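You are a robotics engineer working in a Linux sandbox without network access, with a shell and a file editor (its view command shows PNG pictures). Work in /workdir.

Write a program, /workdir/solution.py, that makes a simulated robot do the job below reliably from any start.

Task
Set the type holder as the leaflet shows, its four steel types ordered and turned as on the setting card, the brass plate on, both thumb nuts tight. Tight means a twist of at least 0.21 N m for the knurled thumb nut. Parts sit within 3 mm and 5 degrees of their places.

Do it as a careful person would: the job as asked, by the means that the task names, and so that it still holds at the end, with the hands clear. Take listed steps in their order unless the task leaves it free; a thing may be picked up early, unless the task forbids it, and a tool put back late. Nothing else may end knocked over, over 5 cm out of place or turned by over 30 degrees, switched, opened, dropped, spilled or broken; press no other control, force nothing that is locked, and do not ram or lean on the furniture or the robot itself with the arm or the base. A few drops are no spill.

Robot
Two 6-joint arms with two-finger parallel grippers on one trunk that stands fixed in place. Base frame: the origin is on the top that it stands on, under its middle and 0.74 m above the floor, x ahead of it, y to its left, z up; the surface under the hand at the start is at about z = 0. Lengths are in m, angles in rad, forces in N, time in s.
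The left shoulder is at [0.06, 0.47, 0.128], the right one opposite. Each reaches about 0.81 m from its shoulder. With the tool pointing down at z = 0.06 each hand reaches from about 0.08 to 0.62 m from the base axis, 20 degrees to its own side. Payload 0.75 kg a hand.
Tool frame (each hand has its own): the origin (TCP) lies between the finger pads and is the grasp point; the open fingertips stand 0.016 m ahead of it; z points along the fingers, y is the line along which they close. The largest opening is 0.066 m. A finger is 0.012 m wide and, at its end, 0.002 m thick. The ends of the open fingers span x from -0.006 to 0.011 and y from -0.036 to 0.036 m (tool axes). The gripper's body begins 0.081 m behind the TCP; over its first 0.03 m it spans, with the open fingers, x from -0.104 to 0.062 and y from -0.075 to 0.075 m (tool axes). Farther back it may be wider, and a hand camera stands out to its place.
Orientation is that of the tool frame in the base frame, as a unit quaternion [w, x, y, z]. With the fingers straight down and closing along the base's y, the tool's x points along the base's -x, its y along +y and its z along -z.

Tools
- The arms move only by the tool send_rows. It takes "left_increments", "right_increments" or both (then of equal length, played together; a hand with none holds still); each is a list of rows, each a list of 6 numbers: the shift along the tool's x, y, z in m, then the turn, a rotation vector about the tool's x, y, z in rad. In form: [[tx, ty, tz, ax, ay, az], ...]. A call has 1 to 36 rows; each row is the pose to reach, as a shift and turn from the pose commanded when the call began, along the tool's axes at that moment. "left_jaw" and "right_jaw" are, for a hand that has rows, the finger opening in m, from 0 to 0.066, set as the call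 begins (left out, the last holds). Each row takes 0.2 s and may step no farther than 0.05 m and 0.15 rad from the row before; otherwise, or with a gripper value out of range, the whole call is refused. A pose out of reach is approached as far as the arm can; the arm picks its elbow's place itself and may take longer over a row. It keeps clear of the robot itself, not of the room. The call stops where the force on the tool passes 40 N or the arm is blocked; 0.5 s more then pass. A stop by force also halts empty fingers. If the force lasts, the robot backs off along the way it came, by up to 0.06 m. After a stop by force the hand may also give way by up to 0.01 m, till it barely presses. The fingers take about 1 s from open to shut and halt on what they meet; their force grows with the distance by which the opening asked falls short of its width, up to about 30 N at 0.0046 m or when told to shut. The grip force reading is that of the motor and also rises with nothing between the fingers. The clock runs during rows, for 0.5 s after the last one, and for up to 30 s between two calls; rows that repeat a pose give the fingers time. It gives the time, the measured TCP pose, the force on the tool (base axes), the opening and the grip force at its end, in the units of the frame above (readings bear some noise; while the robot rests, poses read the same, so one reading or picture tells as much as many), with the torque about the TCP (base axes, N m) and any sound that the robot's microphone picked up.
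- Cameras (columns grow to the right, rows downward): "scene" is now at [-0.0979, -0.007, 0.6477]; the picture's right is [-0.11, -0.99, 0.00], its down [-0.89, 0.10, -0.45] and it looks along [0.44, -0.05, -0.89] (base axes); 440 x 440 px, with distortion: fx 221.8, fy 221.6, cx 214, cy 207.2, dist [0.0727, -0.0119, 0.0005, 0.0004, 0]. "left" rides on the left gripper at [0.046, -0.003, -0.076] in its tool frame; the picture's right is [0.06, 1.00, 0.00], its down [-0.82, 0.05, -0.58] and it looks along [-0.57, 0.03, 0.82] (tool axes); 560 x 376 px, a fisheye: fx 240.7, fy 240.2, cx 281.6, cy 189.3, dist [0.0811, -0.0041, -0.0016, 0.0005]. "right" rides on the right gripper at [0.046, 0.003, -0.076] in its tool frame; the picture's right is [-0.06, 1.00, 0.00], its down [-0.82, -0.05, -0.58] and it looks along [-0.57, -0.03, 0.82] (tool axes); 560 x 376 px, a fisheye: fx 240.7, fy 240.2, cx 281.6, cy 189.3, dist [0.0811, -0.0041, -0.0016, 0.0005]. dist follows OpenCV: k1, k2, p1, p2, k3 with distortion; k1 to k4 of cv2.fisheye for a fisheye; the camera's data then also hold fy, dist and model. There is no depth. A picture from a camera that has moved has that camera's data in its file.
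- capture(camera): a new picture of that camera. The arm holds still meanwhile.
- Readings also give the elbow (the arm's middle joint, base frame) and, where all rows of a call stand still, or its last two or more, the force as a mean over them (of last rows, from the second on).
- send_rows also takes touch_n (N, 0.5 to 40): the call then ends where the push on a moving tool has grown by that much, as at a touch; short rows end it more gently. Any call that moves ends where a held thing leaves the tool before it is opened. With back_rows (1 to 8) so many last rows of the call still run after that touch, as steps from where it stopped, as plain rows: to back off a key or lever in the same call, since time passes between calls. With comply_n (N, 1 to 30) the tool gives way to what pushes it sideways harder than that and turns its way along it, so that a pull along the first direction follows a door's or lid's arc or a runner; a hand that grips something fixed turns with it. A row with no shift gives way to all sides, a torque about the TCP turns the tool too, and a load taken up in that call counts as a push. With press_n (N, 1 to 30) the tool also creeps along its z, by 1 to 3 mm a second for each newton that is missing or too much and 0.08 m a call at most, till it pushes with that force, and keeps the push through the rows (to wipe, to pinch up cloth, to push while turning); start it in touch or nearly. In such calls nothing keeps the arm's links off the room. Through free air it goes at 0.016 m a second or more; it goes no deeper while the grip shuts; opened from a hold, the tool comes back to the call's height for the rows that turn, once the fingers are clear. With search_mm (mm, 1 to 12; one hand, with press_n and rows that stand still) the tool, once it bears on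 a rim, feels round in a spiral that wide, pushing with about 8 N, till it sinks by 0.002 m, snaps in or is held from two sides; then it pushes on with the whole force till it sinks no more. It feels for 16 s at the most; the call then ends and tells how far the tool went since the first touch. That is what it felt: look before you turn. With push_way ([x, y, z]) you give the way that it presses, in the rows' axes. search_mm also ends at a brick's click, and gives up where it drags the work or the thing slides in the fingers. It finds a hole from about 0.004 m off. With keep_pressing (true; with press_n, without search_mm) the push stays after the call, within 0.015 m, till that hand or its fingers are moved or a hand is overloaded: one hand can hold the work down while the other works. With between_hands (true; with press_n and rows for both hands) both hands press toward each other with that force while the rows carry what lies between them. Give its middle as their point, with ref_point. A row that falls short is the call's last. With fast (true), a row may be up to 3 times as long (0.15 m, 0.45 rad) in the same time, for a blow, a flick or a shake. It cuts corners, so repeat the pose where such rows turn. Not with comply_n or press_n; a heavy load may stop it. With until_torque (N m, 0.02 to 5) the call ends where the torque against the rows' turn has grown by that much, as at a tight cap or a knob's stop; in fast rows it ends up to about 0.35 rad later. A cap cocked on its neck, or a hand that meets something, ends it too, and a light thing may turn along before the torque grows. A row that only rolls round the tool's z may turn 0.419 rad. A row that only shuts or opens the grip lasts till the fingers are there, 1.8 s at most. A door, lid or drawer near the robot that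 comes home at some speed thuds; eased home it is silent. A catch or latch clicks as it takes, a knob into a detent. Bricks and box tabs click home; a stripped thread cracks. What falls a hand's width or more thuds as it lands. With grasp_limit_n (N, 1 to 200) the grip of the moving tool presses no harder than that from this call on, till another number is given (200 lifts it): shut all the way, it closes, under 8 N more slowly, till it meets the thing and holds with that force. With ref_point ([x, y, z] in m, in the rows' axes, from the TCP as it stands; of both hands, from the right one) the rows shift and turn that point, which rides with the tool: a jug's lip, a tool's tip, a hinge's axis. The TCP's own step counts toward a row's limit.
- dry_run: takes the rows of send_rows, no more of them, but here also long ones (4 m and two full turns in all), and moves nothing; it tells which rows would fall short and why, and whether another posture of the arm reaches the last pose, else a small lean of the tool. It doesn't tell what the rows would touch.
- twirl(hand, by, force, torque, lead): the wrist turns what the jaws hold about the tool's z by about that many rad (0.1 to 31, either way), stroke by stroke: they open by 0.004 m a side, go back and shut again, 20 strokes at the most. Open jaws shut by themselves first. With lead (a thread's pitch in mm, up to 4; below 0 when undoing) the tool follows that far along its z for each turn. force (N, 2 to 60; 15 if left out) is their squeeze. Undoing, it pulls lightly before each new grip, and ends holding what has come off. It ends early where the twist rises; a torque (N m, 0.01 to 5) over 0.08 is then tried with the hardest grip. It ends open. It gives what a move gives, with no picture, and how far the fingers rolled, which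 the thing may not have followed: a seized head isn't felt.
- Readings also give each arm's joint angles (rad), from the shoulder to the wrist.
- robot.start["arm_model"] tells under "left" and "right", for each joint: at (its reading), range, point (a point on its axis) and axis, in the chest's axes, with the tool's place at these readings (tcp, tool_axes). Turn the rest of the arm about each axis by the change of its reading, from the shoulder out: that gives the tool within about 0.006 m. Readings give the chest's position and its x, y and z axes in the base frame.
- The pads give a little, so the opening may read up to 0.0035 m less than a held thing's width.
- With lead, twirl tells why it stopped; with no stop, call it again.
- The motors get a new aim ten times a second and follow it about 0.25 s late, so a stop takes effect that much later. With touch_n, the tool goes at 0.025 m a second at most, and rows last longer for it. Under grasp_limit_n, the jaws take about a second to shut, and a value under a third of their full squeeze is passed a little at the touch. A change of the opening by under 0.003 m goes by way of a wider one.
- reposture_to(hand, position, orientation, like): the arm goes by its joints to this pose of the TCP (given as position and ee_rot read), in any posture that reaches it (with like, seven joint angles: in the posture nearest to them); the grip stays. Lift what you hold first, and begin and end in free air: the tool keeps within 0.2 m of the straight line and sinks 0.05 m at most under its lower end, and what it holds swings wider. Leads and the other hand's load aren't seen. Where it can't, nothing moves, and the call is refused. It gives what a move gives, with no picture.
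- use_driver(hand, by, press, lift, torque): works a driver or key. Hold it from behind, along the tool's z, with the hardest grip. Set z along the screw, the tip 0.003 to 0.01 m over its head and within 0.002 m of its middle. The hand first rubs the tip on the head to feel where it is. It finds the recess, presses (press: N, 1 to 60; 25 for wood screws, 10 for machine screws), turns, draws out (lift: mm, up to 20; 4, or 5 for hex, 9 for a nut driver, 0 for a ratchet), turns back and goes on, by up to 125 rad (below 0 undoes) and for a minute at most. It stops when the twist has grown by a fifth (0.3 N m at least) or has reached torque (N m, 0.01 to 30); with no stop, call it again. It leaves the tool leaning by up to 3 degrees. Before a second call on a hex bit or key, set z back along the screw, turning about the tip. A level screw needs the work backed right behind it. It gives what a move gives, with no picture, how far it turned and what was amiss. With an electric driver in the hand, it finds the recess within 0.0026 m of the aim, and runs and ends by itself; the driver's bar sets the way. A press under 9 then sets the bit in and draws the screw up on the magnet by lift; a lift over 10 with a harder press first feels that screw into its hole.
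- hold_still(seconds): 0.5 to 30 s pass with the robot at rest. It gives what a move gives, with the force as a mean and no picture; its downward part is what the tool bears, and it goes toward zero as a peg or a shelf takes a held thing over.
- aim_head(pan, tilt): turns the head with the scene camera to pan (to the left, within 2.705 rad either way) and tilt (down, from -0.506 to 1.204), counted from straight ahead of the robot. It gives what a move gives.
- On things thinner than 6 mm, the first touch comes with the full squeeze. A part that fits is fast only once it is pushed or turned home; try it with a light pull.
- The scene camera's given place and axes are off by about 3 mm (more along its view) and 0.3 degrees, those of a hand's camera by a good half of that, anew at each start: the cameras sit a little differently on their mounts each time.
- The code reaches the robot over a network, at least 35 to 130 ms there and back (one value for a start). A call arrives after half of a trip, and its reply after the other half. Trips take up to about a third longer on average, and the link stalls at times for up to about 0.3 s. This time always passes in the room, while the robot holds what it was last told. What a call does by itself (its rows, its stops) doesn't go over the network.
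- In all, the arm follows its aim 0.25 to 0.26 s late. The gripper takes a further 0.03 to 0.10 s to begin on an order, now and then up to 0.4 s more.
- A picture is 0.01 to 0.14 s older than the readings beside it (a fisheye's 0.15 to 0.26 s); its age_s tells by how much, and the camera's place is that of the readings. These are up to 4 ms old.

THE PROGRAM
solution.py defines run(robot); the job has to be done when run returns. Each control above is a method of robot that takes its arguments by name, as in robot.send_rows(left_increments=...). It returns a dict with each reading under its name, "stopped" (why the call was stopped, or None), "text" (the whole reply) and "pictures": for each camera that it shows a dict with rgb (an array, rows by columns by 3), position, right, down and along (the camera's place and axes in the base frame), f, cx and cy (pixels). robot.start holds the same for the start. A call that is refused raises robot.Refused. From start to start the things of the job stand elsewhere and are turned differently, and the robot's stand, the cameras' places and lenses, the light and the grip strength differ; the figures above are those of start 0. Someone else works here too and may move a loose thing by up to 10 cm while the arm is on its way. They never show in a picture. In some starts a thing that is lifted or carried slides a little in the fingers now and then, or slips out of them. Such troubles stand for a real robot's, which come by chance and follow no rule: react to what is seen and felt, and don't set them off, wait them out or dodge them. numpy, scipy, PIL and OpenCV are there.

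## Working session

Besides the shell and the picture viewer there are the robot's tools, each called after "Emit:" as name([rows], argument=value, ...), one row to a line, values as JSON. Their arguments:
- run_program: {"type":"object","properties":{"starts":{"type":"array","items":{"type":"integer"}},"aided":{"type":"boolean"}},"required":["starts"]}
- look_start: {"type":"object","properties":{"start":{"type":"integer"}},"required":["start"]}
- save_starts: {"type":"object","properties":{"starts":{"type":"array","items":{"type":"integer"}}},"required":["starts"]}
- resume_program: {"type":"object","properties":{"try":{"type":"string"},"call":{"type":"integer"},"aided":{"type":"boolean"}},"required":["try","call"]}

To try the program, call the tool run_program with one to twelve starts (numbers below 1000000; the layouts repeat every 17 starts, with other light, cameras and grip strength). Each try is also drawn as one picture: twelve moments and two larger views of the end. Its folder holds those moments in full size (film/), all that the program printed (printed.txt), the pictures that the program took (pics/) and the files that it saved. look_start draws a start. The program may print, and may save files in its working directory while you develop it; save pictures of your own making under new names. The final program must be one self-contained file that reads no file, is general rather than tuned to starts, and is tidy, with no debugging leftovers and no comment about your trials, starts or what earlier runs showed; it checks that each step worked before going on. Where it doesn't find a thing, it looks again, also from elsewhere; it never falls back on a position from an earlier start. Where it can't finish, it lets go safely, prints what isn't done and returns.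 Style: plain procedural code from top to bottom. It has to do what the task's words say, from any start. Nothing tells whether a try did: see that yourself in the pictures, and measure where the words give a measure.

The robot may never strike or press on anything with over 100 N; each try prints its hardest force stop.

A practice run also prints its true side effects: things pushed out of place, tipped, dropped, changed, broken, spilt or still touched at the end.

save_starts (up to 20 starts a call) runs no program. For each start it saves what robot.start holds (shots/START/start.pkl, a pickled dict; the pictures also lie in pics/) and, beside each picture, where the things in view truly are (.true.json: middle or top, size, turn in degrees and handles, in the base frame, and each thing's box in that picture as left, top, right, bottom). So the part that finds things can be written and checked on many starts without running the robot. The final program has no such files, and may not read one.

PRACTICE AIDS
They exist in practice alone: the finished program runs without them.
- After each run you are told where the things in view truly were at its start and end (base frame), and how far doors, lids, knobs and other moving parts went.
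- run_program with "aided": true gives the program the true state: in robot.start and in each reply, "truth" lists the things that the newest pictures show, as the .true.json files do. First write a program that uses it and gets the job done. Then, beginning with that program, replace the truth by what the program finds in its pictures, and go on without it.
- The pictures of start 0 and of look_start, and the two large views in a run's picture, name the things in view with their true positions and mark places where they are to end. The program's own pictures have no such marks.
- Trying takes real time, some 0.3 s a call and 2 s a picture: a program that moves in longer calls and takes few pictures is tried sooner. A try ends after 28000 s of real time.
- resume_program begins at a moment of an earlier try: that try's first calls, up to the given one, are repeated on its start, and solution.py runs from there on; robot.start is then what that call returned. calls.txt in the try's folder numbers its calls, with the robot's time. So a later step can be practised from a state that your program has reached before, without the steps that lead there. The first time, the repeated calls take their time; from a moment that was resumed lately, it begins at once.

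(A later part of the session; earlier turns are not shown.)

```bash
cd /workdir && cat src/20_shapes* src/25_parts*
```

```text
# ---------------------------------------------------------------- shapes
# A shape is a table of edge points and a list of solid boxes (x0, x1, y0, y1, z0, z1). A row of the table holds
# the place, the edge's direction, two normals that must both face the eye, whether the edge's left side is the
# brighter (1), the darker (-1) or either (0), the colour channel and a weight.

GREY, BRASS, RED = 0, 1, 2


def edge(start, end, faces, side=0, channel=GREY, weight=1.0, spacing=0.003):
    start, way = np.array(start, float), np.subtract(end, start)
    count = max(1, int(round(np.linalg.norm(way) / spacing))) * (weight > 0)
    places = start + ((np.arange(count) + 0.5) / max(count, 1))[:, None] * way
    return np.c_[places, np.tile(np.r_[unit(way), faces[0], faces[1], side, channel, weight], (count, 1))]


def mark(corners, **options):
    """The rim of a flat patch, its corners given anticlockwise as seen from its front."""
    corners = np.array(corners, float)
    normal = unit(np.cross(corners[1] - corners[0], corners[2] - corners[1]))
    return np.vstack([edge(a, b, (normal, normal), **options) for a, b in zip(corners, np.roll(corners, -1, 0))])


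def oblong(x0, x1, y0, y1, z):
    return np.array([(x0, y0, z), (x1, y0, z), (x1, y1, z), (x0, y1, z)], float)


def square(x, y, z, half):
    return oblong(x - half, x + half, y - half, y + half, z)


def circle(x, y, z, radius, count):
    angles = 2 * np.pi * np.arange(count) / count
    radius = radius / np.cos(np.pi / count)
    return np.c_[x + radius * np.cos(angles), y + radius * np.sin(angles), np.full(count, z)]


def prism(foot, top, inner=0.5, **options):
    """The edges of an upright prism: as its outline, and where two of its faces are seen to meet."""
    head = np.c_[foot[:, :2], np.full(len(foot), top)]
    normals = unit(np.cross(np.roll(foot, -1, 0) - foot, UP))
    rows = []
    for i in range(len(foot)):
        j = (i + 1) % len(foot)
        for a, b, left, right, weight in ((head[i], head[j], UP, normals[i], inner), (foot[j], foot[i], -UP, normals[i], inner),
                                          (foot[j], head[j], normals[i], normals[j], inner * (len(foot) == 4))):
            rows += [edge(a, b, (left, -right), **options), edge(b, a, (right, -left), **options),
                     edge(a, b, (left, right), **dict(options, side=0, channel=GREY, weight=weight))]
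    return np.vstack(rows)


def block(box, **options):
    return prism(oblong(*box[:5]), box[5], **options)


def corners_of(boxes):
    return np.array([(x, y, z) for box in boxes for x in box[0:2] for y in box[2:4] for z in box[4:6]])


def shape(edges, boxes):
    return dict(edges=np.vstack(edges), boxes=np.array(boxes, float).reshape(-1, 6))


def moved(form, pose):
    """The same shape, given in other axes."""
    edges = form["edges"].copy()
    edges[:, :12] = (edges[:, :12].reshape(-1, 3) @ pose[:3, :3].T).reshape(-1, 12)
    edges[:, :3] += pose[:3, 3]
    corners = apply(pose, corners_of(form["boxes"])).reshape(-1, 8, 3)
    return shape([edges], np.stack([corners.min(1), corners.max(1)], 2))


def joined(*forms):
    return shape([form["edges"] for form in forms], np.vstack([form["boxes"] for form in forms]))


# ---------------------------------------------------------------- the parts
# Each part's origin is under its middle. Turned by zero it stands as in the finished job.

SIGNS = ("K", "4", "3", "7")  # in the leaflet's order, which runs from right to left on the setting card
PITCH = 0.026
POCKETS = dict(zip(SIGNS, (np.arange(4) - 1.5) * PITCH))
STUDS = (-0.086, 0.086)
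BLOCK_TOP, POCKET_FLOOR, PAD_TOP, THREAD_START, STUD_TOP = 0.04, 0.024, 0.05, 0.062, 0.0695
SHANK, HEAD, SIGN_TOP = (-0.009, 0.009, -0.009, 0.009, 0, 0.026), (-0.0063, 0.0063, -0.0063, 0.0063, 0.026, 0.04), 0.0425
PLATE_BOX = (-0.016, 0.016, -0.1, 0.1, 0, 0.006)
NUT_RADIUS, NUT_HEIGHT, COLLAR_RADIUS, COLLAR_HEIGHT = 0.014, 0.015, 0.0089, 0.0034
STROKES = {  # the raised signs, as lines from (x, y) to (x, y) in mm
    "K": [(-5.5, -3.4, 5.5, -3.4), (5.1, 3.9, -1.0, -3.4), (0.8, -0.9, -5.3, 3.8)],
    "4": [(-5.6, 1.8, 5.8, 1.8), (5.3, 1.8, -1.5, -4.2), (-1.5, 4.5, -1.5, -4.5)],
    "3": [(-5.4, 3.3, 5.4, 3.3), (4.5, 4.2, 4.5, -4.1), (0.0, 3.3, 0.0, -2.3), (-4.4, 4.2, -4.4, -4.1)],
    "7": [(4.5, 4.4, 4.5, -4.1), (4.8, 3.6, -5.4, -1.3)]}
FINGER = np.array([(0.0184, 0.0252, -0.0358), (0.0085, 0.0, 0.0168), (-0.0017, 0.0, 0.0167), (-0.0275, 0.0072, -0.054)])
KNUCKLE = np.array([(-0.034, 0.008, -0.07), (0.0, 0.03, -0.08), (0.0211, 0.0239, -0.0714), (0.0259, 0.024, -0.0612),
                    (0.0296, 0.0237, -0.0562), (0.031, 0.0187, -0.0531), (0.030, 0.012, -0.051), (0.019, 0.021, -0.0275)])


def holder_shape():
    base, body = (-0.0419, 0.0419, -0.125, 0.125, 0, 0.01), (-0.0223, 0.0223, -0.1002, 0.1002, 0.01, BLOCK_TOP)
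    pads = [(-0.016, 0.016, y - 0.014, y + 0.014, BLOCK_TOP, PAD_TOP) for y in STUDS]
    studs = [(-0.002, 0.002, y - 0.002, y + 0.002, PAD_TOP, STUD_TOP) for y in STUDS]
    edges = [block(base, side=-1, inner=0, spacing=0.005), block(body, weight=0.5, spacing=0.005)]
    edges += [block(pad, weight=0.4, inner=0.4, spacing=0.005) for pad in pads]
    edges += [mark(square(0, y, BLOCK_TOP, 0.0097), weight=0.6) for y in POCKETS.values()]
    edges += [prism(circle(0, y, PAD_TOP, 0.0026, 10), STUD_TOP, weight=0.4, inner=0.2, spacing=0.004) for y in STUDS]
    for x in (-0.0332, 0.0332):
        for y in (-0.1166, 0.1166):
            edges += [mark(circle(x, y, 0.0119, 0.0045, 8), side=1), mark(circle(x, y, 0.0119, 0.0017, 6), side=-1)]
    edges.append(mark(oblong(-0.0385, -0.0245, 0.0602, 0.096, 0.01), side=1, channel=RED, spacing=0.004))
    return shape(edges, [base, body] + pads + studs)


def stroke_corners(stroke):
    start, end = np.reshape(stroke, (2, 2)) / 1000
    aside = unit(end - start)[::-1] * (-0.001, 0.001)
    return np.c_[[start - aside, end - aside, end + aside, start + aside], np.full(4, SIGN_TOP)]


def type_shape(sign=None):
    edges = [block(SHANK, spacing=0.002), block(HEAD, side=-1, spacing=0.002)]
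    strokes = [stroke_corners(stroke) for stroke in STROKES.get(sign, [])]
    for corners in strokes:
        rim = mark(corners, side=1, weight=0.5, spacing=0.0015)
        covered = [any(cv2.pointPolygonTest(np.float32(1000 * other[:, :2]), tuple(1000 * point[:2]), True) > -0.6
                       for other in strokes if other is not corners) for point in rim]
        edges.append(rim[~np.array(covered)])
    return shape(edges, [SHANK, HEAD, (-0.0055, 0.0055, -0.0045, 0.0045, HEAD[5], SIGN_TOP)])


def plate_shape():
    edges = [block(PLATE_BOX, side=1, channel=BRASS, spacing=0.004)]
    edges += [mark(square(0, y, PLATE_BOX[5], 0.0073), side=-1, weight=0.6) for y in POCKETS.values()]
    edges += [mark(circle(0, y, PLATE_BOX[5], 0.0035, 10), weight=0.6) for y in STUDS]
    return shape(edges, [PLATE_BOX])


def nut_shape(hole, **options):
    edges = [prism(circle(0, 0, COLLAR_HEIGHT, 0.01375, 24), 0.0145, inner=0, weight=0.5),
             prism(circle(0, 0, 0, COLLAR_RADIUS, 16), COLLAR_HEIGHT, inner=0, weight=0.5),
             mark(circle(0, 0, NUT_HEIGHT, 0.0133, 36)), mark(circle(0, 0, NUT_HEIGHT, hole, 16), **options),
             mark(circle(0, 0, COLLAR_HEIGHT, 0.0136, 36)[::-1]), mark(circle(0, 0, 0, COLLAR_RADIUS, 24)[::-1]),
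             mark(circle(0, 0, 0, hole, 16)[::-1], **options)]
    body = [(-x, x, -y, y, COLLAR_HEIGHT, NUT_HEIGHT) for x, y in ((0.0122, 0.0047), (0.0093, 0.0093), (0.0047, 0.0122))]
    return shape(edges, body + [(-0.006, 0.006, -0.006, 0.006, 0, COLLAR_HEIGHT)])


def tray_shape():
    body = (-0.047, 0.047, -0.052, 0.052, 0, 0.015)
    edges = [block(body, side=1, inner=0, spacing=0.006)]
    edges += [mark(square(x, y, body[5], 0.011), side=-1, spacing=0.006) for x in (-0.0273, 0.0273) for y in (-0.0293, 0.0293)]
    return shape(edges, [body, (-0.012, 0.012, -0.075, 0.075, 0, 0.007)])


def sheet_shape(half, depth, height):
    """A sheet that leans back, its origin in the middle of its foot."""
    return shape([mark([(0, half, 0), (0, -half, 0), (depth, -half, height), (depth, half, height)], side=1, spacing=0.02)], [])


def finger_shape(opening):
    edges = []
    for side in (1, -1):
        corners = (FINGER + (0, opening / 2, 0)) * (1, side, 1)
        corners[0] += 0.35 * (corners[1] - corners[0])
        corners[3] += 0.2 * (corners[2] - corners[3])
        corners = corners[::side]
        edges += [edge(a, b, (-UP, -UP), side=-1, spacing=0.002)[1:-1] for a, b in zip(corners, corners[1:])]
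    return shape(edges, [])


# A type may have fallen; a nut may be tipped on its rim, or overturned. A quarter turn stands the fallen type and
# the tipped nut up, and tips the overturned nut. LYING holds the axes after that turn, given in those before it.
LYING = {name: frame(origin, turn((0, np.pi / 2, 0)))
         for name, origin in dict(fallen=(-0.02, 0, SHANK[1]), tipped=(-0.006, 0, 0.0135), overturned=(-0.0135, 0, 0.009)).items()}
TYPES, NUTS = SIGNS + ("fallen",), ("nut", "tipped", "overturned")
SHEETS = dict(leaflet=(0.212, 0.15, 0.265), card=(0.151, 0.098, 0.179))
SHAPES = dict(holder=holder_shape(), tray=tray_shape(), plate=plate_shape(), nut=nut_shape(0.00415, weight=1.5), type=type_shape())
SHAPES.update({sign: type_shape(sign) for sign in SIGNS})
SHAPES.update({name: sheet_shape(*size) for name, size in SHEETS.items()})
SHAPES.update(fallen=moved(SHAPES["type"], LYING["fallen"]), tipped=moved(SHAPES["nut"], LYING["tipped"]),
              overturned=moved(SHAPES["nut"], LYING["overturned"] @ LYING["tipped"]),
              collar=shape([mark(circle(0, 0, NUT_HEIGHT, COLLAR_RADIUS, 32))], []))
FROM_AFAR = dict(SHAPES, nut=nut_shape(0.0033, side=-1, weight=2.5))  # the nut's dark bore shows better than its chamfer
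```

```bash
cd /workdir && cat src/30_vision* src/40_looking*
```

```text
# ---------------------------------------------------------------- pictures

def camera_of(picture):
    axes = np.c_[picture["right"], picture["down"], picture["along"]]
    return frame(picture["position"], Rotation.from_matrix(axes).as_matrix())


def project(view, points, pose=np.eye(4)):
    """The pixels at which points are seen; they are given in the axes of the pose."""
    x, y, z = np.moveaxis(apply(inverse(view["camera"]) @ pose, points), -1, 0)
    k = view["dist"]
    if view["model"] == "fisheye":
        radius = np.hypot(x, y) + 1e-12
        angle = np.minimum(np.arctan2(radius, z), 1.6)
        a = angle * angle
        scale = angle * (1 + a * (k[0] + a * (k[1] + a * (k[2] + a * k[3])))) / radius
        u, v = x * scale, y * scale
    else:
        x, y = x / np.maximum(z, 0.01), y / np.maximum(z, 0.01)
        a = np.minimum(x * x + y * y, 2.5)
        scale = 1 + a * (k[0] + a * (k[1] + a * k[4]))
        u = x * scale + 2 * k[2] * x * y + k[3] * (a + 2 * x * x)
        v = y * scale + k[2] * (a + 2 * y * y) + 2 * k[3] * x * y
    return np.stack([view["f"] * u + view["cx"], view["fy"] * v + view["cy"]], -1)


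def view_of(picture, camera):
    """A picture made ready for edge work: the slopes of its brightness, yellowness and redness."""
    rgb = picture["rgb"].astype(np.float32)
    grey = rgb.mean(2)
    mask = np.zeros(grey.shape, np.uint8)
    cv2.circle(mask, (int(picture["cx"]), int(picture["cy"])), int(picture["f"] * (1.13 if picture["model"] == "fisheye" else 2)), 1, -1)
    mask[:2] = mask[-2:] = mask[:, :2] = mask[:, -2:] = 0
    lit = rgb[::4, ::4][grey[::4, ::4] > 0.7 * grey.mean()]
    red, green, blue = cv2.split(rgb * (np.median(lit) / np.median(lit, axis=0)).astype(np.float32))
    layers = cv2.GaussianBlur(np.dstack([grey, (red + 2 * green) / 3 - blue, red - (green + blue) / 2]), (0, 0), 0.6)
    level = cv2.GaussianBlur(grey, (0, 0), 2.5) + 0.25 * float(np.median(lit))
    slope = [cv2.Scharr(layers, cv2.CV_32F, 1 - k, k) / 32 for k in (0, 1)]
    return dict(picture, camera=camera, mask=mask, grey=grey, slope=slope, level=level, maps={})


def blanked(view, solids, margin=2):
    """The view without what lies in or behind these solids, each given by its corners."""
    mask = view["mask"].copy()
    for corners in solids:
        between = corners[:, None, None] + np.linspace(0, 1, 5)[:, None] * (corners[None, :, None] - corners[:, None, None])
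        hull = cv2.convexHull(np.round(project(view, between.reshape(-1, 3))).astype(np.int32))
        cv2.fillPoly(mask, [hull], 0)
        cv2.polylines(mask, [hull], True, 0, 2 * margin)
    return dict(view, mask=mask)


def sample(image, pixels):
    flat = np.asarray(pixels, np.float32).reshape(len(pixels), -1, 2)
    values = cv2.remap(image, flat, None, cv2.INTER_LINEAR, borderMode=cv2.BORDER_REPLICATE)
    return values.reshape(pixels.shape[:-1] + image.shape[2:])


def nearest(view, pixels):
    height, width = view["mask"].shape
    return np.clip(pixels[..., 1] + 0.5, 0, height - 1).astype(int), np.clip(pixels[..., 0] + 0.5, 0, width - 1).astype(int)


def outline(view, form, pose):
    """The shape's edge points that face the camera and that it doesn't hide itself, with their pixels and normals."""
    eye = apply(inverse(pose), view["camera"][:3, 3])
    edges = form["edges"]
    sight = eye - edges[:, :3]
    facing = ((sight * edges[:, 6:9]).sum(1) > 0) & ((sight * edges[:, 9:12]).sum(1) > 0)
    edges, sight = edges[facing], sight[facing, None] + 1e-9
    a = (form["boxes"][:, 0::2] + 2e-4 - edges[:, None, :3]) / sight
    b = (form["boxes"][:, 1::2] - 2e-4 - edges[:, None, :3]) / sight
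    enter, leave = np.minimum(a, b).max(2), np.maximum(a, b).min(2)
    edges = edges[~((leave > np.maximum(enter, 0.002)) & (enter < 1)).any(1)]
    pixels = project(view, edges[:, :3], pose)
    along = unit(project(view, edges[:, :3] + 1e-4 * edges[:, 3:6], pose) - pixels)
    return edges, pixels, along[:, ::-1] * (1, -1)


def strength(contrast):
    contrast = np.maximum(contrast, 0)
    return contrast ** 2 / (contrast ** 2 + 0.025 ** 2)


def match(view, edges, pixels, normals, reach):
    """For each edge point the offset along its normal to the likeliest edge in the picture, and that edge's strength."""
    offsets = np.arange(-reach - 0.5, reach + 0.51, 0.5)
    spots = pixels[:, None] + offsets[:, None] * normals[:, None]
    tangents = normals[:, None, ::-1] * (1, -1)
    rows, channel = np.arange(len(edges)), edges[:, 13].astype(int)
    slope = sum(sample(view["slope"][k], spots + t * tangents)[rows, :, channel] * normals[:, k:k + 1]
                for k in (0, 1) for t in (-1, 0, 1)) / 3
    slope = np.where(edges[:, 12:13] == 0, np.abs(slope), slope * edges[:, 12:13])
    power = strength(slope / sample(view["level"], spots)) * view["mask"][nearest(view, spots)]
    peak = (slope[:, 1:-1] >= slope[:, :-2]) & (slope[:, 1:-1] > slope[:, 2:])
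    merit = peak * power[:, 1:-1] * np.maximum(slope[:, 1:-1], 0) ** 0.3 * np.exp(-(offsets[1:-1] / (0.7 * reach)) ** 2)
    best = merit.argmax(1) + 1
    a, b, c = slope[rows, best - 1], slope[rows, best], slope[rows, best + 1]
    fine = np.clip(0.25 * (a - c) / np.minimum(a - 2 * b + c, -1e-6), -0.25, 0.25)
    return offsets[best] + fine, power[rows, best] * (merit.max(1) > 0)


def fit(view, form, pose, expected, doubt, reaches=(4, 3, 2, 2)):
    """Moves the shape until its edges lie on the picture's, held to the expected pose by the covariance `doubt`.
    Gives the pose, the share of its edges that was found, and how firmly they fix the pose."""
    prior = np.linalg.inv(doubt)
    score, firmness = 0.0, np.zeros((6, 6))
    for reach in reaches:
        edges, pixels, normals = outline(view, form, pose)
        seen = view["mask"][nearest(view, pixels)] > 0
        if seen.sum() < 10:
            return pose, 0.0, np.zeros((6, 6))
        unseen = edges[~seen, 14].sum()
        edges, pixels, normals = edges[seen], pixels[seen], normals[seen]
        offsets, power = match(view, edges, pixels, normals, reach)
        places = edges[:, :3]
        push = np.array([((project(view, places + 1e-5 * axis, pose) - pixels) * normals).sum(1) for axis in np.eye(3)]).T / 1e-5
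        slope = np.c_[push, np.cross(places, push)]
        pull, step = prior @ step_between(expected, pose), np.zeros(6)
        for scale in (0.6, 0.4, 0.3, 0.25):
            weight = edges[:, 14] * power / (1 + ((slope @ step - offsets) / (scale * reach)) ** 2) ** 2
            firmness = (slope.T * weight) @ slope
            step = np.linalg.solve(firmness + prior, (slope.T * weight) @ offsets - pull)
        pose = nudged(pose, step)
        score = (edges[:, 14] * power * np.exp(-(slope @ step - offsets) ** 2)).sum() / (edges[:, 14].sum() + 0.1 * unseen)
    return pose, score, firmness


def edge_maps(view, blur):
    """Blurred edge directions as complex numbers: signed for each channel, and last of all unsigned."""
    if blur not in view["maps"]:
        slope = np.moveaxis(view["slope"][0] + 1j * view["slope"][1], 2, 0) / view["level"]
        size = np.abs(slope) + 1e-6
        signed = slope / size * strength(size / 1.5)
        maps = np.concatenate([signed, signed[:1] * slope[:1] / size[:1]]).astype(np.complex64)
        view["maps"][blur] = np.array([cv2.GaussianBlur(m.real, (0, 0), blur) + 1j * cv2.GaussianBlur(m.imag, (0, 0), blur) for m in maps])
    return view["maps"][blur]


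def sweep(view, form, poses, reach, spacing, count=1):
    """Slides the shape over a level grid around each pose. Gives the poses at which its edges agree best with the picture."""
    line = np.arange(-reach, reach + 1e-9, spacing)
    shifts = np.array([(x, y, 0.0) for x in line for y in line])
    maps = edge_maps(view, 0.8 if spacing * view["f"] / distance(poses[len(poses) // 2], view["camera"]) < 3 else 1.8)
    results = []
    for pose in poses:
        edges, _, normals = outline(view, form, pose)
        thin = 1 + len(edges) // 130
        edges, normals = edges[::thin], normals[::thin, 0] - 1j * normals[::thin, 1]
        v, u = nearest(view, project(view, apply(pose, edges[:, :3]) + shifts[:, None]))
        layer = np.where(edges[:, 12] == 0, 3, edges[:, 13]).astype(int)
        seen = view["mask"][v, u] * edges[:, 14]
        agreement = (maps[layer, v, u] * np.where(edges[:, 12] == 0, normals, edges[:, 12]) * normals).real
        scores = (agreement * seen).sum(1) / (seen.sum(1) + 0.2 * edges[:, 14].sum() + 1e-9)
        results.append((scores.max(), shifted(pose, shifts[scores.argmax()])))
    results.sort(key=lambda result: -result[0])
    return [pose for _, pose in results[:count]]


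# ---------------------------------------------------------------- looking

FIXED = np.array([0.0003, 0.0003, 0.0003, 0.001, 0.001, 0.001])
LOOSE = np.array([0.02, 0.02, 0.0003, 0.002, 0.002, 0.3])


def set_up_camera(hand):
    picture = state["robot"].start["pictures"][hand]
    given = inverse(read_pose(hand)) @ camera_of(picture)
    state[hand].update(given_mount=given, mount=given, mount_score=0.6, last=read_angles(hand))
    measure_mount(hand, picture)


def measure_mount(hand, picture):
    """Measures where the camera sits on the hand from the fingers in its picture, where they show better than before."""
    arm = state[hand]
    view, form = view_of(picture, arm["given_mount"]), finger_shape(reading(hand, "grip_width"))
    starts = [frame((x, y, z)) for x in (-0.003, 0, 0.003) for y in (-0.0015, 0.0015) for z in (-0.003, 0, 0.003)]
    fits = [fit(view, form, start, np.eye(4), np.diag([0.003] * 3 + [0.0001] * 3) ** 2, (6, 4, 3, 2)) for start in starts]
    fingers, score, _ = max(fits, key=lambda result: result[1])
    note("mount", hand, fingers[:3, 3] * 1e3, score)
    if score > arm["mount_score"]:
        arm.update(mount=inverse(fingers) @ arm["given_mount"], mount_score=score)


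def hand_view(hand, picture):
    arm = state[hand]
    view = view_of(picture, arm["mount"])
    for side in (1, -1):
        corners = (np.vstack([FINGER[1:], KNUCKLE]) + (0, reading(hand, "grip_width") / 2, 0)) * (1, side, 1)
        border = np.vstack([np.linspace(a, b, 12) for a, b in zip(corners, np.roll(corners, -1, 0))])
        border = np.round(project(view, border)).astype(np.int32)
        cv2.fillPoly(view["mask"], [border], 0)
        cv2.polylines(view["mask"], [border], True, 0, 6)
    angles = read_angles(hand, camera_of(picture) @ inverse(arm["given_mount"]))
    arm["doubt"] = arm["doubt"] + np.diag([0.002 + 0.008 * min(1.0, np.abs(angles - arm["last"]).max())] * 6) ** 2
    arm["last"] = angles
    return dict(view, hand=hand, angles=angles, camera=forward(hand, angles + arm["offset"])[0] @ arm["mount"])


def snap(hand):
    return hand_view(hand, state["robot"].capture(camera=hand)["pictures"][hand])


def slip_of(view, pose):
    """How a thing seems to shift and turn, along its own axes, with each joint's offset."""
    tool, jacobian = forward(view["hand"], view["angles"] + state[view["hand"]]["offset"])
    shift = jacobian[:3] + np.cross(jacobian[3:].T, pose[:3, 3] - tool[:3, 3]).T
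    return -np.r_[pose[:3, :3].T @ shift, pose[:3, :3].T @ jacobian[3:]]


def sighting(view, form, starts, spread, expected=None, reaches=(4, 3, 2, 2)):
    """The best fit of a shape in a picture, from several first guesses."""
    found = []
    for start in starts:
        prior = start if expected is None else expected
        slip, doubt = None, np.diag(spread + 3 * FIXED) ** 2
        if "hand" in view:
            slip = slip_of(view, prior)
            doubt = slip @ state[view["hand"]]["doubt"] @ slip.T + np.diag(spread) ** 2
        pose, score, firmness = fit(view, form, start, prior, doubt, reaches)
        found.append(dict(pose=pose, score=score, firmness=firmness, expected=prior, doubt=doubt, slip=slip))
    return max(found, key=lambda seen: seen["score"])


def learn(view, seen):
    """Corrects the arm's joint offsets, and the view with them, by a sighting. Gives the thing's pose."""
    arm = state[view["hand"]]
    gain = arm["doubt"] @ seen["slip"].T @ np.linalg.inv(seen["doubt"])
    left = np.linalg.inv(np.linalg.inv(seen["doubt"]) + seen["firmness"])
    arm["offset"] = arm["offset"] + gain @ step_between(seen["expected"], seen["pose"])
    arm["doubt"] = arm["doubt"] - gain @ (seen["doubt"] - left) @ gain.T
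    before = view["camera"]
    view["camera"] = forward(view["hand"], view["angles"] + arm["offset"])[0] @ arm["mount"]
    return view["camera"] @ inverse(before) @ seen["pose"]


def along_holes(poses):
    """These poses, each also with those at which a row of holes looks nearly the same."""
    return [pose @ frame((0, y, 0)) for pose in poses for y in (0, -PITCH, PITCH)]


def search_table(view, name, xs, ys, z, yaws):
    """Looks for a large thing all over a stretch of the table. Gives its pose, or None."""
    tiles = [upright(x, y, z, yaw) for x in np.arange(xs[0] + 0.07, xs[1] + 0.07, 0.14)
             for y in np.arange(ys[0] + 0.07, ys[1] + 0.07, 0.14) for yaw in yaws]
    starts = sweep(view, SHAPES[name], tiles, 0.07, 0.01, 6)
    fits = [fit(view, SHAPES[name], pose, pose, np.diag(LOOSE + FIXED * 3) ** 2, (5, 4, 3, 2, 2))
            for pose in (along_holes(starts) if name == "plate" else starts)]
    pose, score, _ = max(fits, key=lambda result: result[1])
    return upright(*pose[:2, 3], z, yaw_of(pose)) if score > 0.35 else None


def busy_spots(view, solids):
    """Places around the holder where the picture shows something small that is none of the known solids, likeliest first."""
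    xs, ys = state["holder"][0, 3] + np.arange(-0.3, 0.29, 0.002), state["holder"][1, 3] + np.arange(-0.53, 0.53, 0.002)
    pixels = project(view, np.dstack(np.meshgrid(xs, ys, [0.018], indexing="ij")))
    clear = blanked(view, solids, 1)["mask"][nearest(view, pixels)]
    table = cv2.GaussianBlur(np.log(sample(view["grey"], pixels) + 40), (0, 0), 0.8)
    slope = (cv2.Scharr(table, cv2.CV_32F, 1, 0) + 1j * cv2.Scharr(table, cv2.CV_32F, 0, 1)) / 32 * clear
    size = np.abs(slope) + 1e-9
    power = np.maximum(np.sqrt(size) - 0.06, 0)
    doubled = power * (slope / size) ** 2
    total, along, across = [cv2.GaussianBlur(np.float32(layer), (0, 0), 4.5) for layer in (power, doubled.real, doubled.imag)]
    detail = total - 1.1 * np.hypot(along, across)
    peaks = np.argwhere((detail == cv2.dilate(detail, np.ones((11, 11)))) & (detail > 0.008))
    return [np.array([xs[i], ys[j], 0]) for i, j in sorted(peaks, key=lambda peak: -detail[tuple(peak)])]


def small_thing_at(view, spot, reach, kinds):
    """The sighting of whichever kind of thing fits best near a spot."""
    found = []
    for kind in kinds:
        yaws = dict(type=np.arange(5) * np.pi / 10, nut=[0]).get(kind, np.arange(16) * np.pi / 8)
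        starts = sweep(view, FROM_AFAR[kind], [upright(*spot, yaw) for yaw in yaws], reach, 0.002, 2)
        found.append(dict(sighting(view, FROM_AFAR[kind], starts, LOOSE), kind=kind))
    return max(found, key=lambda seen: seen["score"])


def shows_collar(view, pose):
    """Whether a nut that is seen from close by has its collar on top."""
    starts = [pose @ frame((x, y, 0)) for x, y in ((0, 0), (0.002, 0), (-0.002, 0), (0, 0.002), (0, -0.002))]
    score = max(fit(view, SHAPES["collar"], start, pose, np.diag([0.0015, 0.0015] + [0.001] * 4) ** 2, (3, 2))[1] for start in starts)
    note("collar", score)
    return score > 0.34


def drawn_sign(sign, grain):
    drawn = np.zeros((34, 34), np.float32)
    for stroke in STROKES[sign]:
        cv2.fillPoly(drawn, [np.round((stroke_corners(stroke)[:, 1::-1] / grain + 16.5) * 16).astype(np.int32)], 1.0, shift=4)
    return cv2.GaussianBlur(drawn, (0, 0), 1.3)[3:-3, 3:-3]


def read_sign(view, spot, reach, signs=SIGNS, grain=0.0004):
    """Looks for the sign of a type that stands near a spot. Gives the likeness, the sign and the type's pose."""
    half = int(reach / grain)
    line = (np.arange(2 * half + 28) - half - 13.5) * grain
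    grid = np.dstack(np.meshgrid(line, line, [SIGN_TOP], indexing="ij"))
    drawings = {sign: drawn_sign(sign, grain) for sign in signs}
    readings = []
    for yaw in np.arange(9) * np.pi / 18:
        pixels = project(view, grid, upright(*spot, yaw))
        patch, clear = sample(view["grey"], pixels), view["mask"][nearest(view, pixels[13:-14, 13:-14])]
        for sign in signs:
            for quarter in range(4):
                likeness = cv2.matchTemplate(patch, np.rot90(drawings[sign], quarter).copy(), cv2.TM_CCOEFF_NORMED) * clear
                i, j = np.unravel_index(likeness.argmax(), likeness.shape)
                pose = upright(*spot, yaw) @ upright((i - half) * grain, (j - half) * grain, 0, quarter * np.pi / 2)
                readings.append((likeness[i, j], sign, pose))
    return max(readings, key=lambda result: result[0])
```

```bash
cd /workdir && cat src/50_room* src/60_finding*
```

```text
# ---------------------------------------------------------------- room to move

TRAVEL_HEIGHT = 0.14
OPEN = 0.05


def robot_solids():
    """The head's post and the arms' feet, as poses with boxes."""
    solids = [(frame((0, 0, 0.06), turn((0, -0.3, 0))), [(-0.022, 0.022, -0.022, 0.022, 0, 0.45)])]
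    for yaw in np.arange(4) * np.pi / 4:
        solids.append((upright(0, 0, 0, yaw), [(-0.043, 0.043, -0.018, 0.018, 0, 0.04), (-0.03, 0.03, -0.012, 0.012, 0, 0.08)]))
        solids += [(upright(*state[hand]["point"][0][:2], 0, yaw), [(-0.104, 0.104, -0.043, 0.043, 0, 0.012),
                                                                    (-0.066, 0.066, -0.027, 0.027, 0, 0.08)]) for hand in HANDS]
    mount = [(-0.22, 0, -0.09, 0.09, 0, 0.02), (-0.22, 0, -0.07, 0.07, 0, 0.08)]
    return solids + [(frame(state[hand]["point"][0] * (1, 1, 0)), mount) for hand in HANDS]


def sheet_solid(name, pose):
    half, depth, height = SHEETS[name]
    return pose @ frame(axes=turn((0, np.arctan2(depth, height), 0))), [(0, 0.06, -half, half, 0, np.hypot(depth, height))]


def shape_of(thing):
    return SHAPES[thing["name"]]


def solids(*but):
    """All that is known to stand on the table."""
    return state["fixed"] + [(thing["pose"], shape_of(thing)["boxes"]) for thing in state["things"] + state["done"]
                             if not any(thing is other for other in but)]


def hulls(these):
    return [apply(pose, corners_of([box])) for pose, boxes in these for box in boxes]


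@lru_cache(maxsize=16)
def gripper_points(opening):
    """Points on the fingers and on the gripper's body, in the tool's axes."""
    points = []
    for rise in np.r_[np.arange(0, 0.04, 0.004), 0.046, 0.055, 0.07]:
        front, back, thick = -0.003 - 0.37 * rise, 0.009 + 0.19 * rise, 0.002 + 0.44 * min(rise, 0.055)
        for x, y in ((front, 0), (front, 0.5 * thick), ((front + back) / 2, 0), ((front + back) / 2, 0.8 * thick), (back, 0), (back, thick)):
            points += [(x, side * (opening / 2 + y), 0.0168 - rise) for side in (1, -1)]
    rim = np.array([(-0.104, 0.03, 0), (-0.035, 0.075, 0), (0.035, 0.075, 0), (0.07, 0.03, 0)])
    rim = np.vstack([rim, rim[::-1] * (1, -1, 1)])
    rim = np.vstack([np.linspace(a, b, 4, endpoint=False) for a, b in zip(rim, np.roll(rim, -1, 0))])
    return np.vstack([points, rim - 0.079 * UP, rim * 0.5 - 0.079 * UP, rim - 0.115 * UP, rim * 0.35 - 0.2 * UP])


def clearance(points, these):
    """How far the nearest of the points keeps from the solids."""
    least = 1.0
    for pose, boxes in these:
        boxes = np.array(boxes)
        local = apply(inverse(pose), points)[:, None]
        outside = np.maximum(boxes[:, 0::2] - local, local - boxes[:, 1::2])
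        least = min(least, (np.linalg.norm(np.maximum(outside, 0), axis=2) + np.minimum(outside.max(2), 0)).min())
    return least


def at_ease(hand, angles, spare):
    """Whether the wrist stays bent its usual way and the elbow stays over the table."""
    return angles[4] > 0.2 + spare and abs(elbow_at(hand, angles)[1]) < 0.63 - spare / 10


def posture(hand, pose, spare=0.1):
    """Joint angles for a pose that lies within the arm's reach, with so much to spare; else None."""
    arm = state[hand]
    if np.linalg.norm(pose[:3, 3] - 0.205 * pose[:3, 2] - arm["point"][1]) > 0.62:
        return None
    angles = solve(hand, pose)
    if angles is None or angles[2] < 0.35 + spare or not at_ease(hand, angles, spare):
        return None
    inside = np.abs(angles - arm["offset"] - arm["range"].mean(1)) < np.ptp(arm["range"], axis=1) / 2 - 0.02 - spare / 2
    return angles if inside.all() else None


def within_reach(hand, pose):
    """The pose, leaned outward or inward as far as the arm needs to get there; None where that doesn't help."""
    axis = unit(np.cross(pose[:3, 3] - state[hand]["point"][0], UP))
    for lean in sorted(np.arange(-8, 9) * 0.08, key=abs):
        leaned = frame(pose[:3, 3], turn(axis * lean) @ pose[:3, :3])
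        if posture(hand, leaned, 0.05) is not None:
            return leaned
    return None


def raised(hand, pose, height=TRAVEL_HEIGHT):
    return within_reach(hand, shifted(pose, UP * max(0, height - pose[2, 3])))


def tool_over(x, y, z, yaw):
    return frame((x, y, z), turn((0, 0, yaw)) @ DOWN)


def bearing(hand, point):
    """The tool's yaw at which the wrist is not rolled."""
    away = np.asarray(point)[:2] - state[hand]["point"][0][:2]
    return np.arctan2(away[1], away[0])


def rolled(hand, point, roll):
    """The tool's pose at a point, pointing down, with the wrist at that angle."""
    return tool_over(*point, bearing(hand, point) - roll)


def course(hand, route):
    """Poses along a route from where the tool is, closely spaced."""
    stations = [read_angles(hand) + state[hand]["offset"]] + [solve(hand, pose) for pose in route]
    poses = []
    for start, end in zip(stations, stations[1:]):
        poses += path_between(hand, start, end, np.linspace(0, 1, 2 + int(np.abs(end - start).max() / 0.25))[1:])
    return poses


def objection(hand, poses):
    """What speaks against the arm going through these poses; empty where nothing does."""
    poses = [poses[i] for i in np.unique(np.linspace(0, len(poses) - 1, 36).round().astype(int))]
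    angles, read = read_angles(hand) + state[hand]["offset"], []
    for pose in poses:
        angles = solve(hand, pose, angles)
        if angles is None or not at_ease(hand, angles, -0.06):
            return "out of reach"
        read.append(forward(hand, angles - state[hand]["offset"])[0])
    try:
        text = state["robot"].dry_run(**{hand + "_increments": rows_to(read_pose(hand), read)})["text"]
    except state["robot"].Refused as refusal:
        return str(refusal)
    note("dry run:", len(poses), text[28:150]) if "fall short" in text else 0
    return text if "fall short" in text else ""


def routes(hand, goal):
    """Ways to a pose through the free space over the table, the plainest first."""
    here = tool_pose(hand)
    for height in (TRAVEL_HEIGHT, TRAVEL_HEIGHT + 0.06):
        first = [] if here[2, 3] > height - 0.015 else [raised(hand, here, height)]
        last = [raised(hand, goal, height), goal] if goal[2, 3] < height - 0.001 else [goal]
        if any(pose is None for pose in first + last):
            continue
        yield first + last
        for x, y in ((0.21, 0.2), (0.17, 0.25), (0.24, 0.08), (0.27, 0.3), (0.06, 0.24)):
            place = (x, np.sign(state[hand]["point"][0][1]) * y, height)
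            yield first + [rolled(hand, place, roll_in(hand, angles)) for angles in (read_angles(hand), solve(hand, last[0]))] + last


def free_route(hand, goal, jaw=None):
    """A way to a pose on which the tool, and what it holds, touch nothing; None where there is none."""
    if goal is None or posture(hand, goal, 0) is None:
        return None
    held = state[hand]["held"]
    points = gripper_points(max(jaw or 0, round(reading(hand, "grip_width"), 3)))
    if held:
        points = np.vstack([points, apply(held["in_hand"], shape_of(held)["edges"][::9, :3])])
    around = solids()
    least = np.clip(clearance(apply(shifted(tool_pose(hand), UP * max(0, TRAVEL_HEIGHT - tool_pose(hand)[2, 3])), points), around) - 0.002, 0, 0.008)
    for route in routes(hand, goal):
        poses = course(hand, route)
        if all(clearance(apply(pose, points), around) > least for pose in poses if pose[2, 3] > TRAVEL_HEIGHT - 0.02):
            against = objection(hand, poses)
            if not against:
                return route
            if "no clear posture" in against:
                break
    return None


def follow(hand, route, jaw=None):
    for pose in route:
        last = pose is route[-1]
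        stopped = move(hand, pose, rest=2 * last, jaw=jaw if last or pose is not route[0] else None)
        if stopped:
            raise Trouble("the %s arm was stopped on its way (%s)" % (hand, stopped))


def travel(hand, goal, jaw=None):
    route = free_route(hand, goal, jaw)
    if not route:
        raise Trouble("the %s arm has no free way" % hand)
    follow(hand, route, jaw)


def park(hand):
    x, y = state[hand]["point"][0][:2] + (0.16, 0)
    if np.linalg.norm(tool_pose(hand)[:3, 3] - (x, y, 0.3)) > 0.04:
        travel(hand, tool_over(x, y, 0.3, 0))


def use(hand):
    """Gets the other arm out of this one's way."""
    park(HANDS[hand == "left"])


def can_get_to(hand, pose, spare=0.006):
    """Whether the robot lets the tool come down to a pose, with a little to spare."""
    use(hand)
    return free_route(hand, shifted(pose, -spare * UP)) is not None


# ---------------------------------------------------------------- finding things

HEAD_POSES = ((0.0, 1.1), (0.3, 0.95), (-0.3, 0.95))
REST = [(-0.023, 0.023, -0.068, 0.068, 0, 0.005), (-0.023, 0.023, -0.068, -0.054, 0, 0.014), (-0.023, 0.023, 0.054, 0.068, 0, 0.014)]


def scene_view(pan, tilt):
    for hand in HANDS:
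        park(hand)
    if np.abs(np.subtract(state["reply"]["head pan, tilt"], (pan, tilt))).max() > 0.02:
        state["robot"].aim_head(pan=pan, tilt=tilt)
        state["reply"] = state["robot"].hold_still(seconds=0.5)
    picture = state["robot"].capture(camera="scene")["pictures"]["scene"]
    arms = [corners_of([(-0.15, 0.12, y - 0.06, y + 0.06, 0, 0.45)]) for y in (state[hand]["point"][0][1] for hand in HANDS)]
    return blanked(view_of(picture, camera_of(picture)), arms)


def tall_solids():
    return [solid for solid in state["fixed"] if solid[1][0][5] > 0.15]


def without_sheets(view):
    return blanked(view, hulls(tall_solids()))


def find_fixtures():
    """Finds the leaflet, the card, the holder, the tray and the plate on its rest with the scene camera."""
    wanted = dict(leaflet=((0.2, 0.6), (-0.45, 0.45), 0, np.arange(-0.5, 0.51, 0.1)),
                  card=((0.2, 0.6), (-0.45, 0.45), 0, np.arange(-0.5, 0.51, 0.1)),
                  holder=((0.05, 0.4), (-0.2, 0.3), 0, np.arange(-0.2, 0.21, 0.1)),
                  tray=((0.05, 0.4), (0.0, 0.5), 0, [-0.15, 0, 0.15]),
                  plate=((-0.05, 0.45), (-0.45, 0.2), REST[1][5], np.arange(-1.5, 1.6, 0.2)))
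    for head_pose in HEAD_POSES:
        view = scene_view(*head_pose)
        for name in list(wanted):
            pose = search_table(without_sheets(view), name, *wanted[name])
            if pose is None:
                continue
            del wanted[name]
            state[name] = pose
            if name in SHEETS:
                state["fixed"].append(sheet_solid(name, pose))
            elif name == "plate":
                state["things"].append(dict(name="plate", pose=pose))
                state["fixed"].append((levelled(pose, 0), REST))
            else:
                state["fixed"].append((pose, SHAPES[name]["boxes"]))
        if not wanted:
            break
    note("fixtures missing", list(wanted)) if wanted else 0
    if "holder" in wanted or "plate" in wanted:
        raise Trouble("the holder or the plate was not found")
    return view


def calibrate(hand):
    """Learns the arm's joint offsets from a look along the holder."""
    use(hand)
    holder, side = state["holder"], np.sign(state[hand]["point"][0][1])
    doubt = state[hand]["doubt"]
    for along, height in ((0.085, 0.15), (0.12, 0.19), (0.06, 0.2)):
        x, y, _ = apply(holder, (0, side * along, 0))
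        travel(hand, within_reach(hand, tool_over(max(x, 0.14), y, height, -side * np.pi / 2)), jaw=OPEN)
        picture = state["robot"].capture(camera=hand)["pictures"][hand]
        measure_mount(hand, picture)
        view = hand_view(hand, picture)
        guesses = [holder @ upright(0, 0, z, yaw) for yaw in np.arange(-0.1, 0.11, 0.05) for z in (-0.008, 0, 0.008)]
        seen = sighting(view, SHAPES["holder"], sweep(view, SHAPES["holder"], guesses, 0.036, 0.003, 4), FIXED, holder, (12, 8, 6, 4, 3, 2, 2))
        note("calibrate", hand, mm(step_between(holder, seen["pose"])), seen["score"])
        if seen["score"] > 0.5:
            learn(view, seen)
            state[hand]["doubt"] = doubt
            learn(view, sighting(view, SHAPES["holder"], [holder], FIXED, holder))
            return
    raise Trouble("the %s hand's camera did not find the holder" % hand)


def hover_over(spot, height, roll):
    """Takes the nearer hand over a spot, so that its camera sees what is there. Gives the hand, or None."""
    for lean in (0, 0.25, 0.5):
        for hand in sorted(HANDS, key=lambda hand: np.linalg.norm(spot[:2] - state[hand]["point"][0][:2])):
            yaw = bearing(hand, spot)
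            for more in (0, 0.8, -0.8, 1.6, -1.6):
                axes = turn((0, 0, yaw)) @ turn((0, -lean, 0)) @ turn((0, 0, roll + more)) @ DOWN
                pose = frame(spot - height * axes[:, 2], axes)
                if posture(hand, pose, 0.05) is not None and clearance(apply(pose, gripper_points(OPEN)), solids()) > 0.02:
                    use(hand)
                    route = free_route(hand, pose, OPEN)
                    if route:
                        follow(hand, route, OPEN)
                        return hand
    return None


def loose(*names):
    return [thing for thing in state["things"] if thing["name"] in names]


def forget(thing):
    state["things"] = [other for other in state["things"] if other is not thing]


def lacking(names):
    """How many of the types, the nuts or the plate are not accounted for."""
    number = {TYPES: len(SIGNS), NUTS: len(STUDS)}.get(names, 1)
    return number - sum(thing["name"] in names for thing in state["things"] + state["done"])


def small_things_lack():
    return lacking(TYPES) > 0 or lacking(NUTS) > 0


def enter(name, pose, score):
    """Notes a loose thing; where that makes one too many, the least certain is dropped."""
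    state["things"] = [thing for thing in state["things"] if thing["name"] != name or name not in SIGNS]
    state["things"].append(dict(name=name, pose=pose, score=score))
    for names in (TYPES, NUTS):
        if lacking(names) < 0 and loose(*names):
            forget(min(loose(*names), key=lambda thing: thing["score"] + (thing["name"] in SIGNS)))


def examine(view, spot, reach=0.022):
    """The sighting of the type or nut that a hand's picture shows near a spot."""
    view = blanked(view, hulls(solid for solid in solids() if solid[1][0][5] < 0.035 and distance(solid[0], frame(spot)) < 0.25), 0)
    seen = small_thing_at(view, spot, reach, ("fallen", "nut", "tipped"))
    likeness, sign, pose = read_sign(view, spot, reach)
    if likeness > 0.78:
        seen = max(seen, dict(sighting(view, SHAPES[sign], [pose], LOOSE), kind=sign), key=lambda one: one["score"])
    note("examine", spot * 1e3, seen["kind"], seen["score"], sign, float(likeness))
    return seen


def look_at(spot, height=0.13, roll=0.0):
    """Looks closely at a spot and notes the thing there. A doubtful sight has to be borne out from another side."""
    sights = []
    for more in (0, 1.2, -1.2):
        hand = hover_over(spot, height, roll + more)
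        if not hand:
            return
        view = snap(hand)
        seen = examine(view, spot)
        support = [other["score"] for other in sights if other["kind"] == seen["kind"] and distance(other["pose"], seen["pose"]) < 0.008]
        if seen["score"] > (0.45 if seen["kind"] in SIGNS else 0.54) or seen["score"] + max(support, default=0) > 0.88:
            return enter(seen["kind"], levelled(learn(view, seen), spot[2]), seen["score"])
        sights.append(seen)
        best = max(sights, key=lambda one: one["score"])
        if best["score"] < 0.34:
            return
        spot = np.r_[best["pose"][:2, 3], spot[2]]


def find_small_things(view, checked, height=0.13, roll=0.0):
    """Looks closely at each likely spot in a picture that is not yet checked, until all types and nuts are known."""
    clear = blanked(view, hulls(solids()), 0)
    spots = [spot for spot in busy_spots(view, hulls(solids())) if "hand" not in view or distance(frame(spot), view["camera"]) < 0.36]
    for seen in [small_thing_at(clear, spot, 0.024, ("type", "fallen", "nut")) for spot in spots[:12]]:
        spot = seen["pose"][:3, 3] * (1, 1, 0)
        free = clearance([spot + 0.01 * UP], solids()) > 0.004 and clearance([spot + 0.01 * UP], tall_solids()) > 0.025
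        note("spot", spot * 1e3, seen["kind"], seen["score"], free)
        if small_things_lack() and seen["score"] > 0.4 and free and all(np.linalg.norm(spot - other) > 0.012 for other in checked):
            checked.append(spot)
            look_at(spot, height, roll)


def survey(checked):
    """Looks over the table with the hands' cameras, around the holder first."""
    for offset in sorted(((x, y, 0) for x in (-0.13, 0, 0.13) for y in np.arange(-0.35, 0.36, 0.14)), key=np.linalg.norm):
        place = apply(state["holder"], offset)
        hand = small_things_lack() and hover_over(place, 0.2, 0.0)
        if hand:
            note("survey", place * 1e3)
            find_small_things(snap(hand), checked)


def find_plate(view):
    """Looks for the plate on its rest or on the table."""
    pose = search_table(without_sheets(view), "plate", (-0.05, 0.5), (-0.5, 0.4), 0.007, np.arange(-1.5, 1.6, 0.2))
    if pose is not None:
        on_rest = clearance([pose[:3, 3] * (1, 1, 0)], [(levelled(state["plate"], 0), REST)]) < 0.003
        state["things"].append(dict(name="plate", pose=levelled(pose, REST[1][5] * on_rest)))


def missing():
    return sum(max(0, lacking(names)) for names in (TYPES, NUTS, ("plate",)))


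def search():
    """Looks for whatever is missing, each time from elsewhere."""
    for attempt, head_pose in enumerate(HEAD_POSES):
        if not missing():
            break
        note("search", missing(), attempt)
        view, checked = scene_view(*head_pose), []
        if lacking(("plate",)):
            find_plate(view)
        if small_things_lack():
            find_small_things(view, checked, (0.13, 0.11, 0.15)[attempt], (0, 0.7, -0.7)[attempt])
        if not attempt:
            survey(checked)
    state["unfound"] = missing()


def find(*names):
    """The loose things with these names. Whatever has gone missing is looked for first, as it may lie in the way."""
    if missing() > state["unfound"] or not loose(*names):
        search()
    if not loose(*names):
        state["things"] = loose("plate")
        raise Trouble("the %s was not found" % names[0])
    return loose(*names)
```

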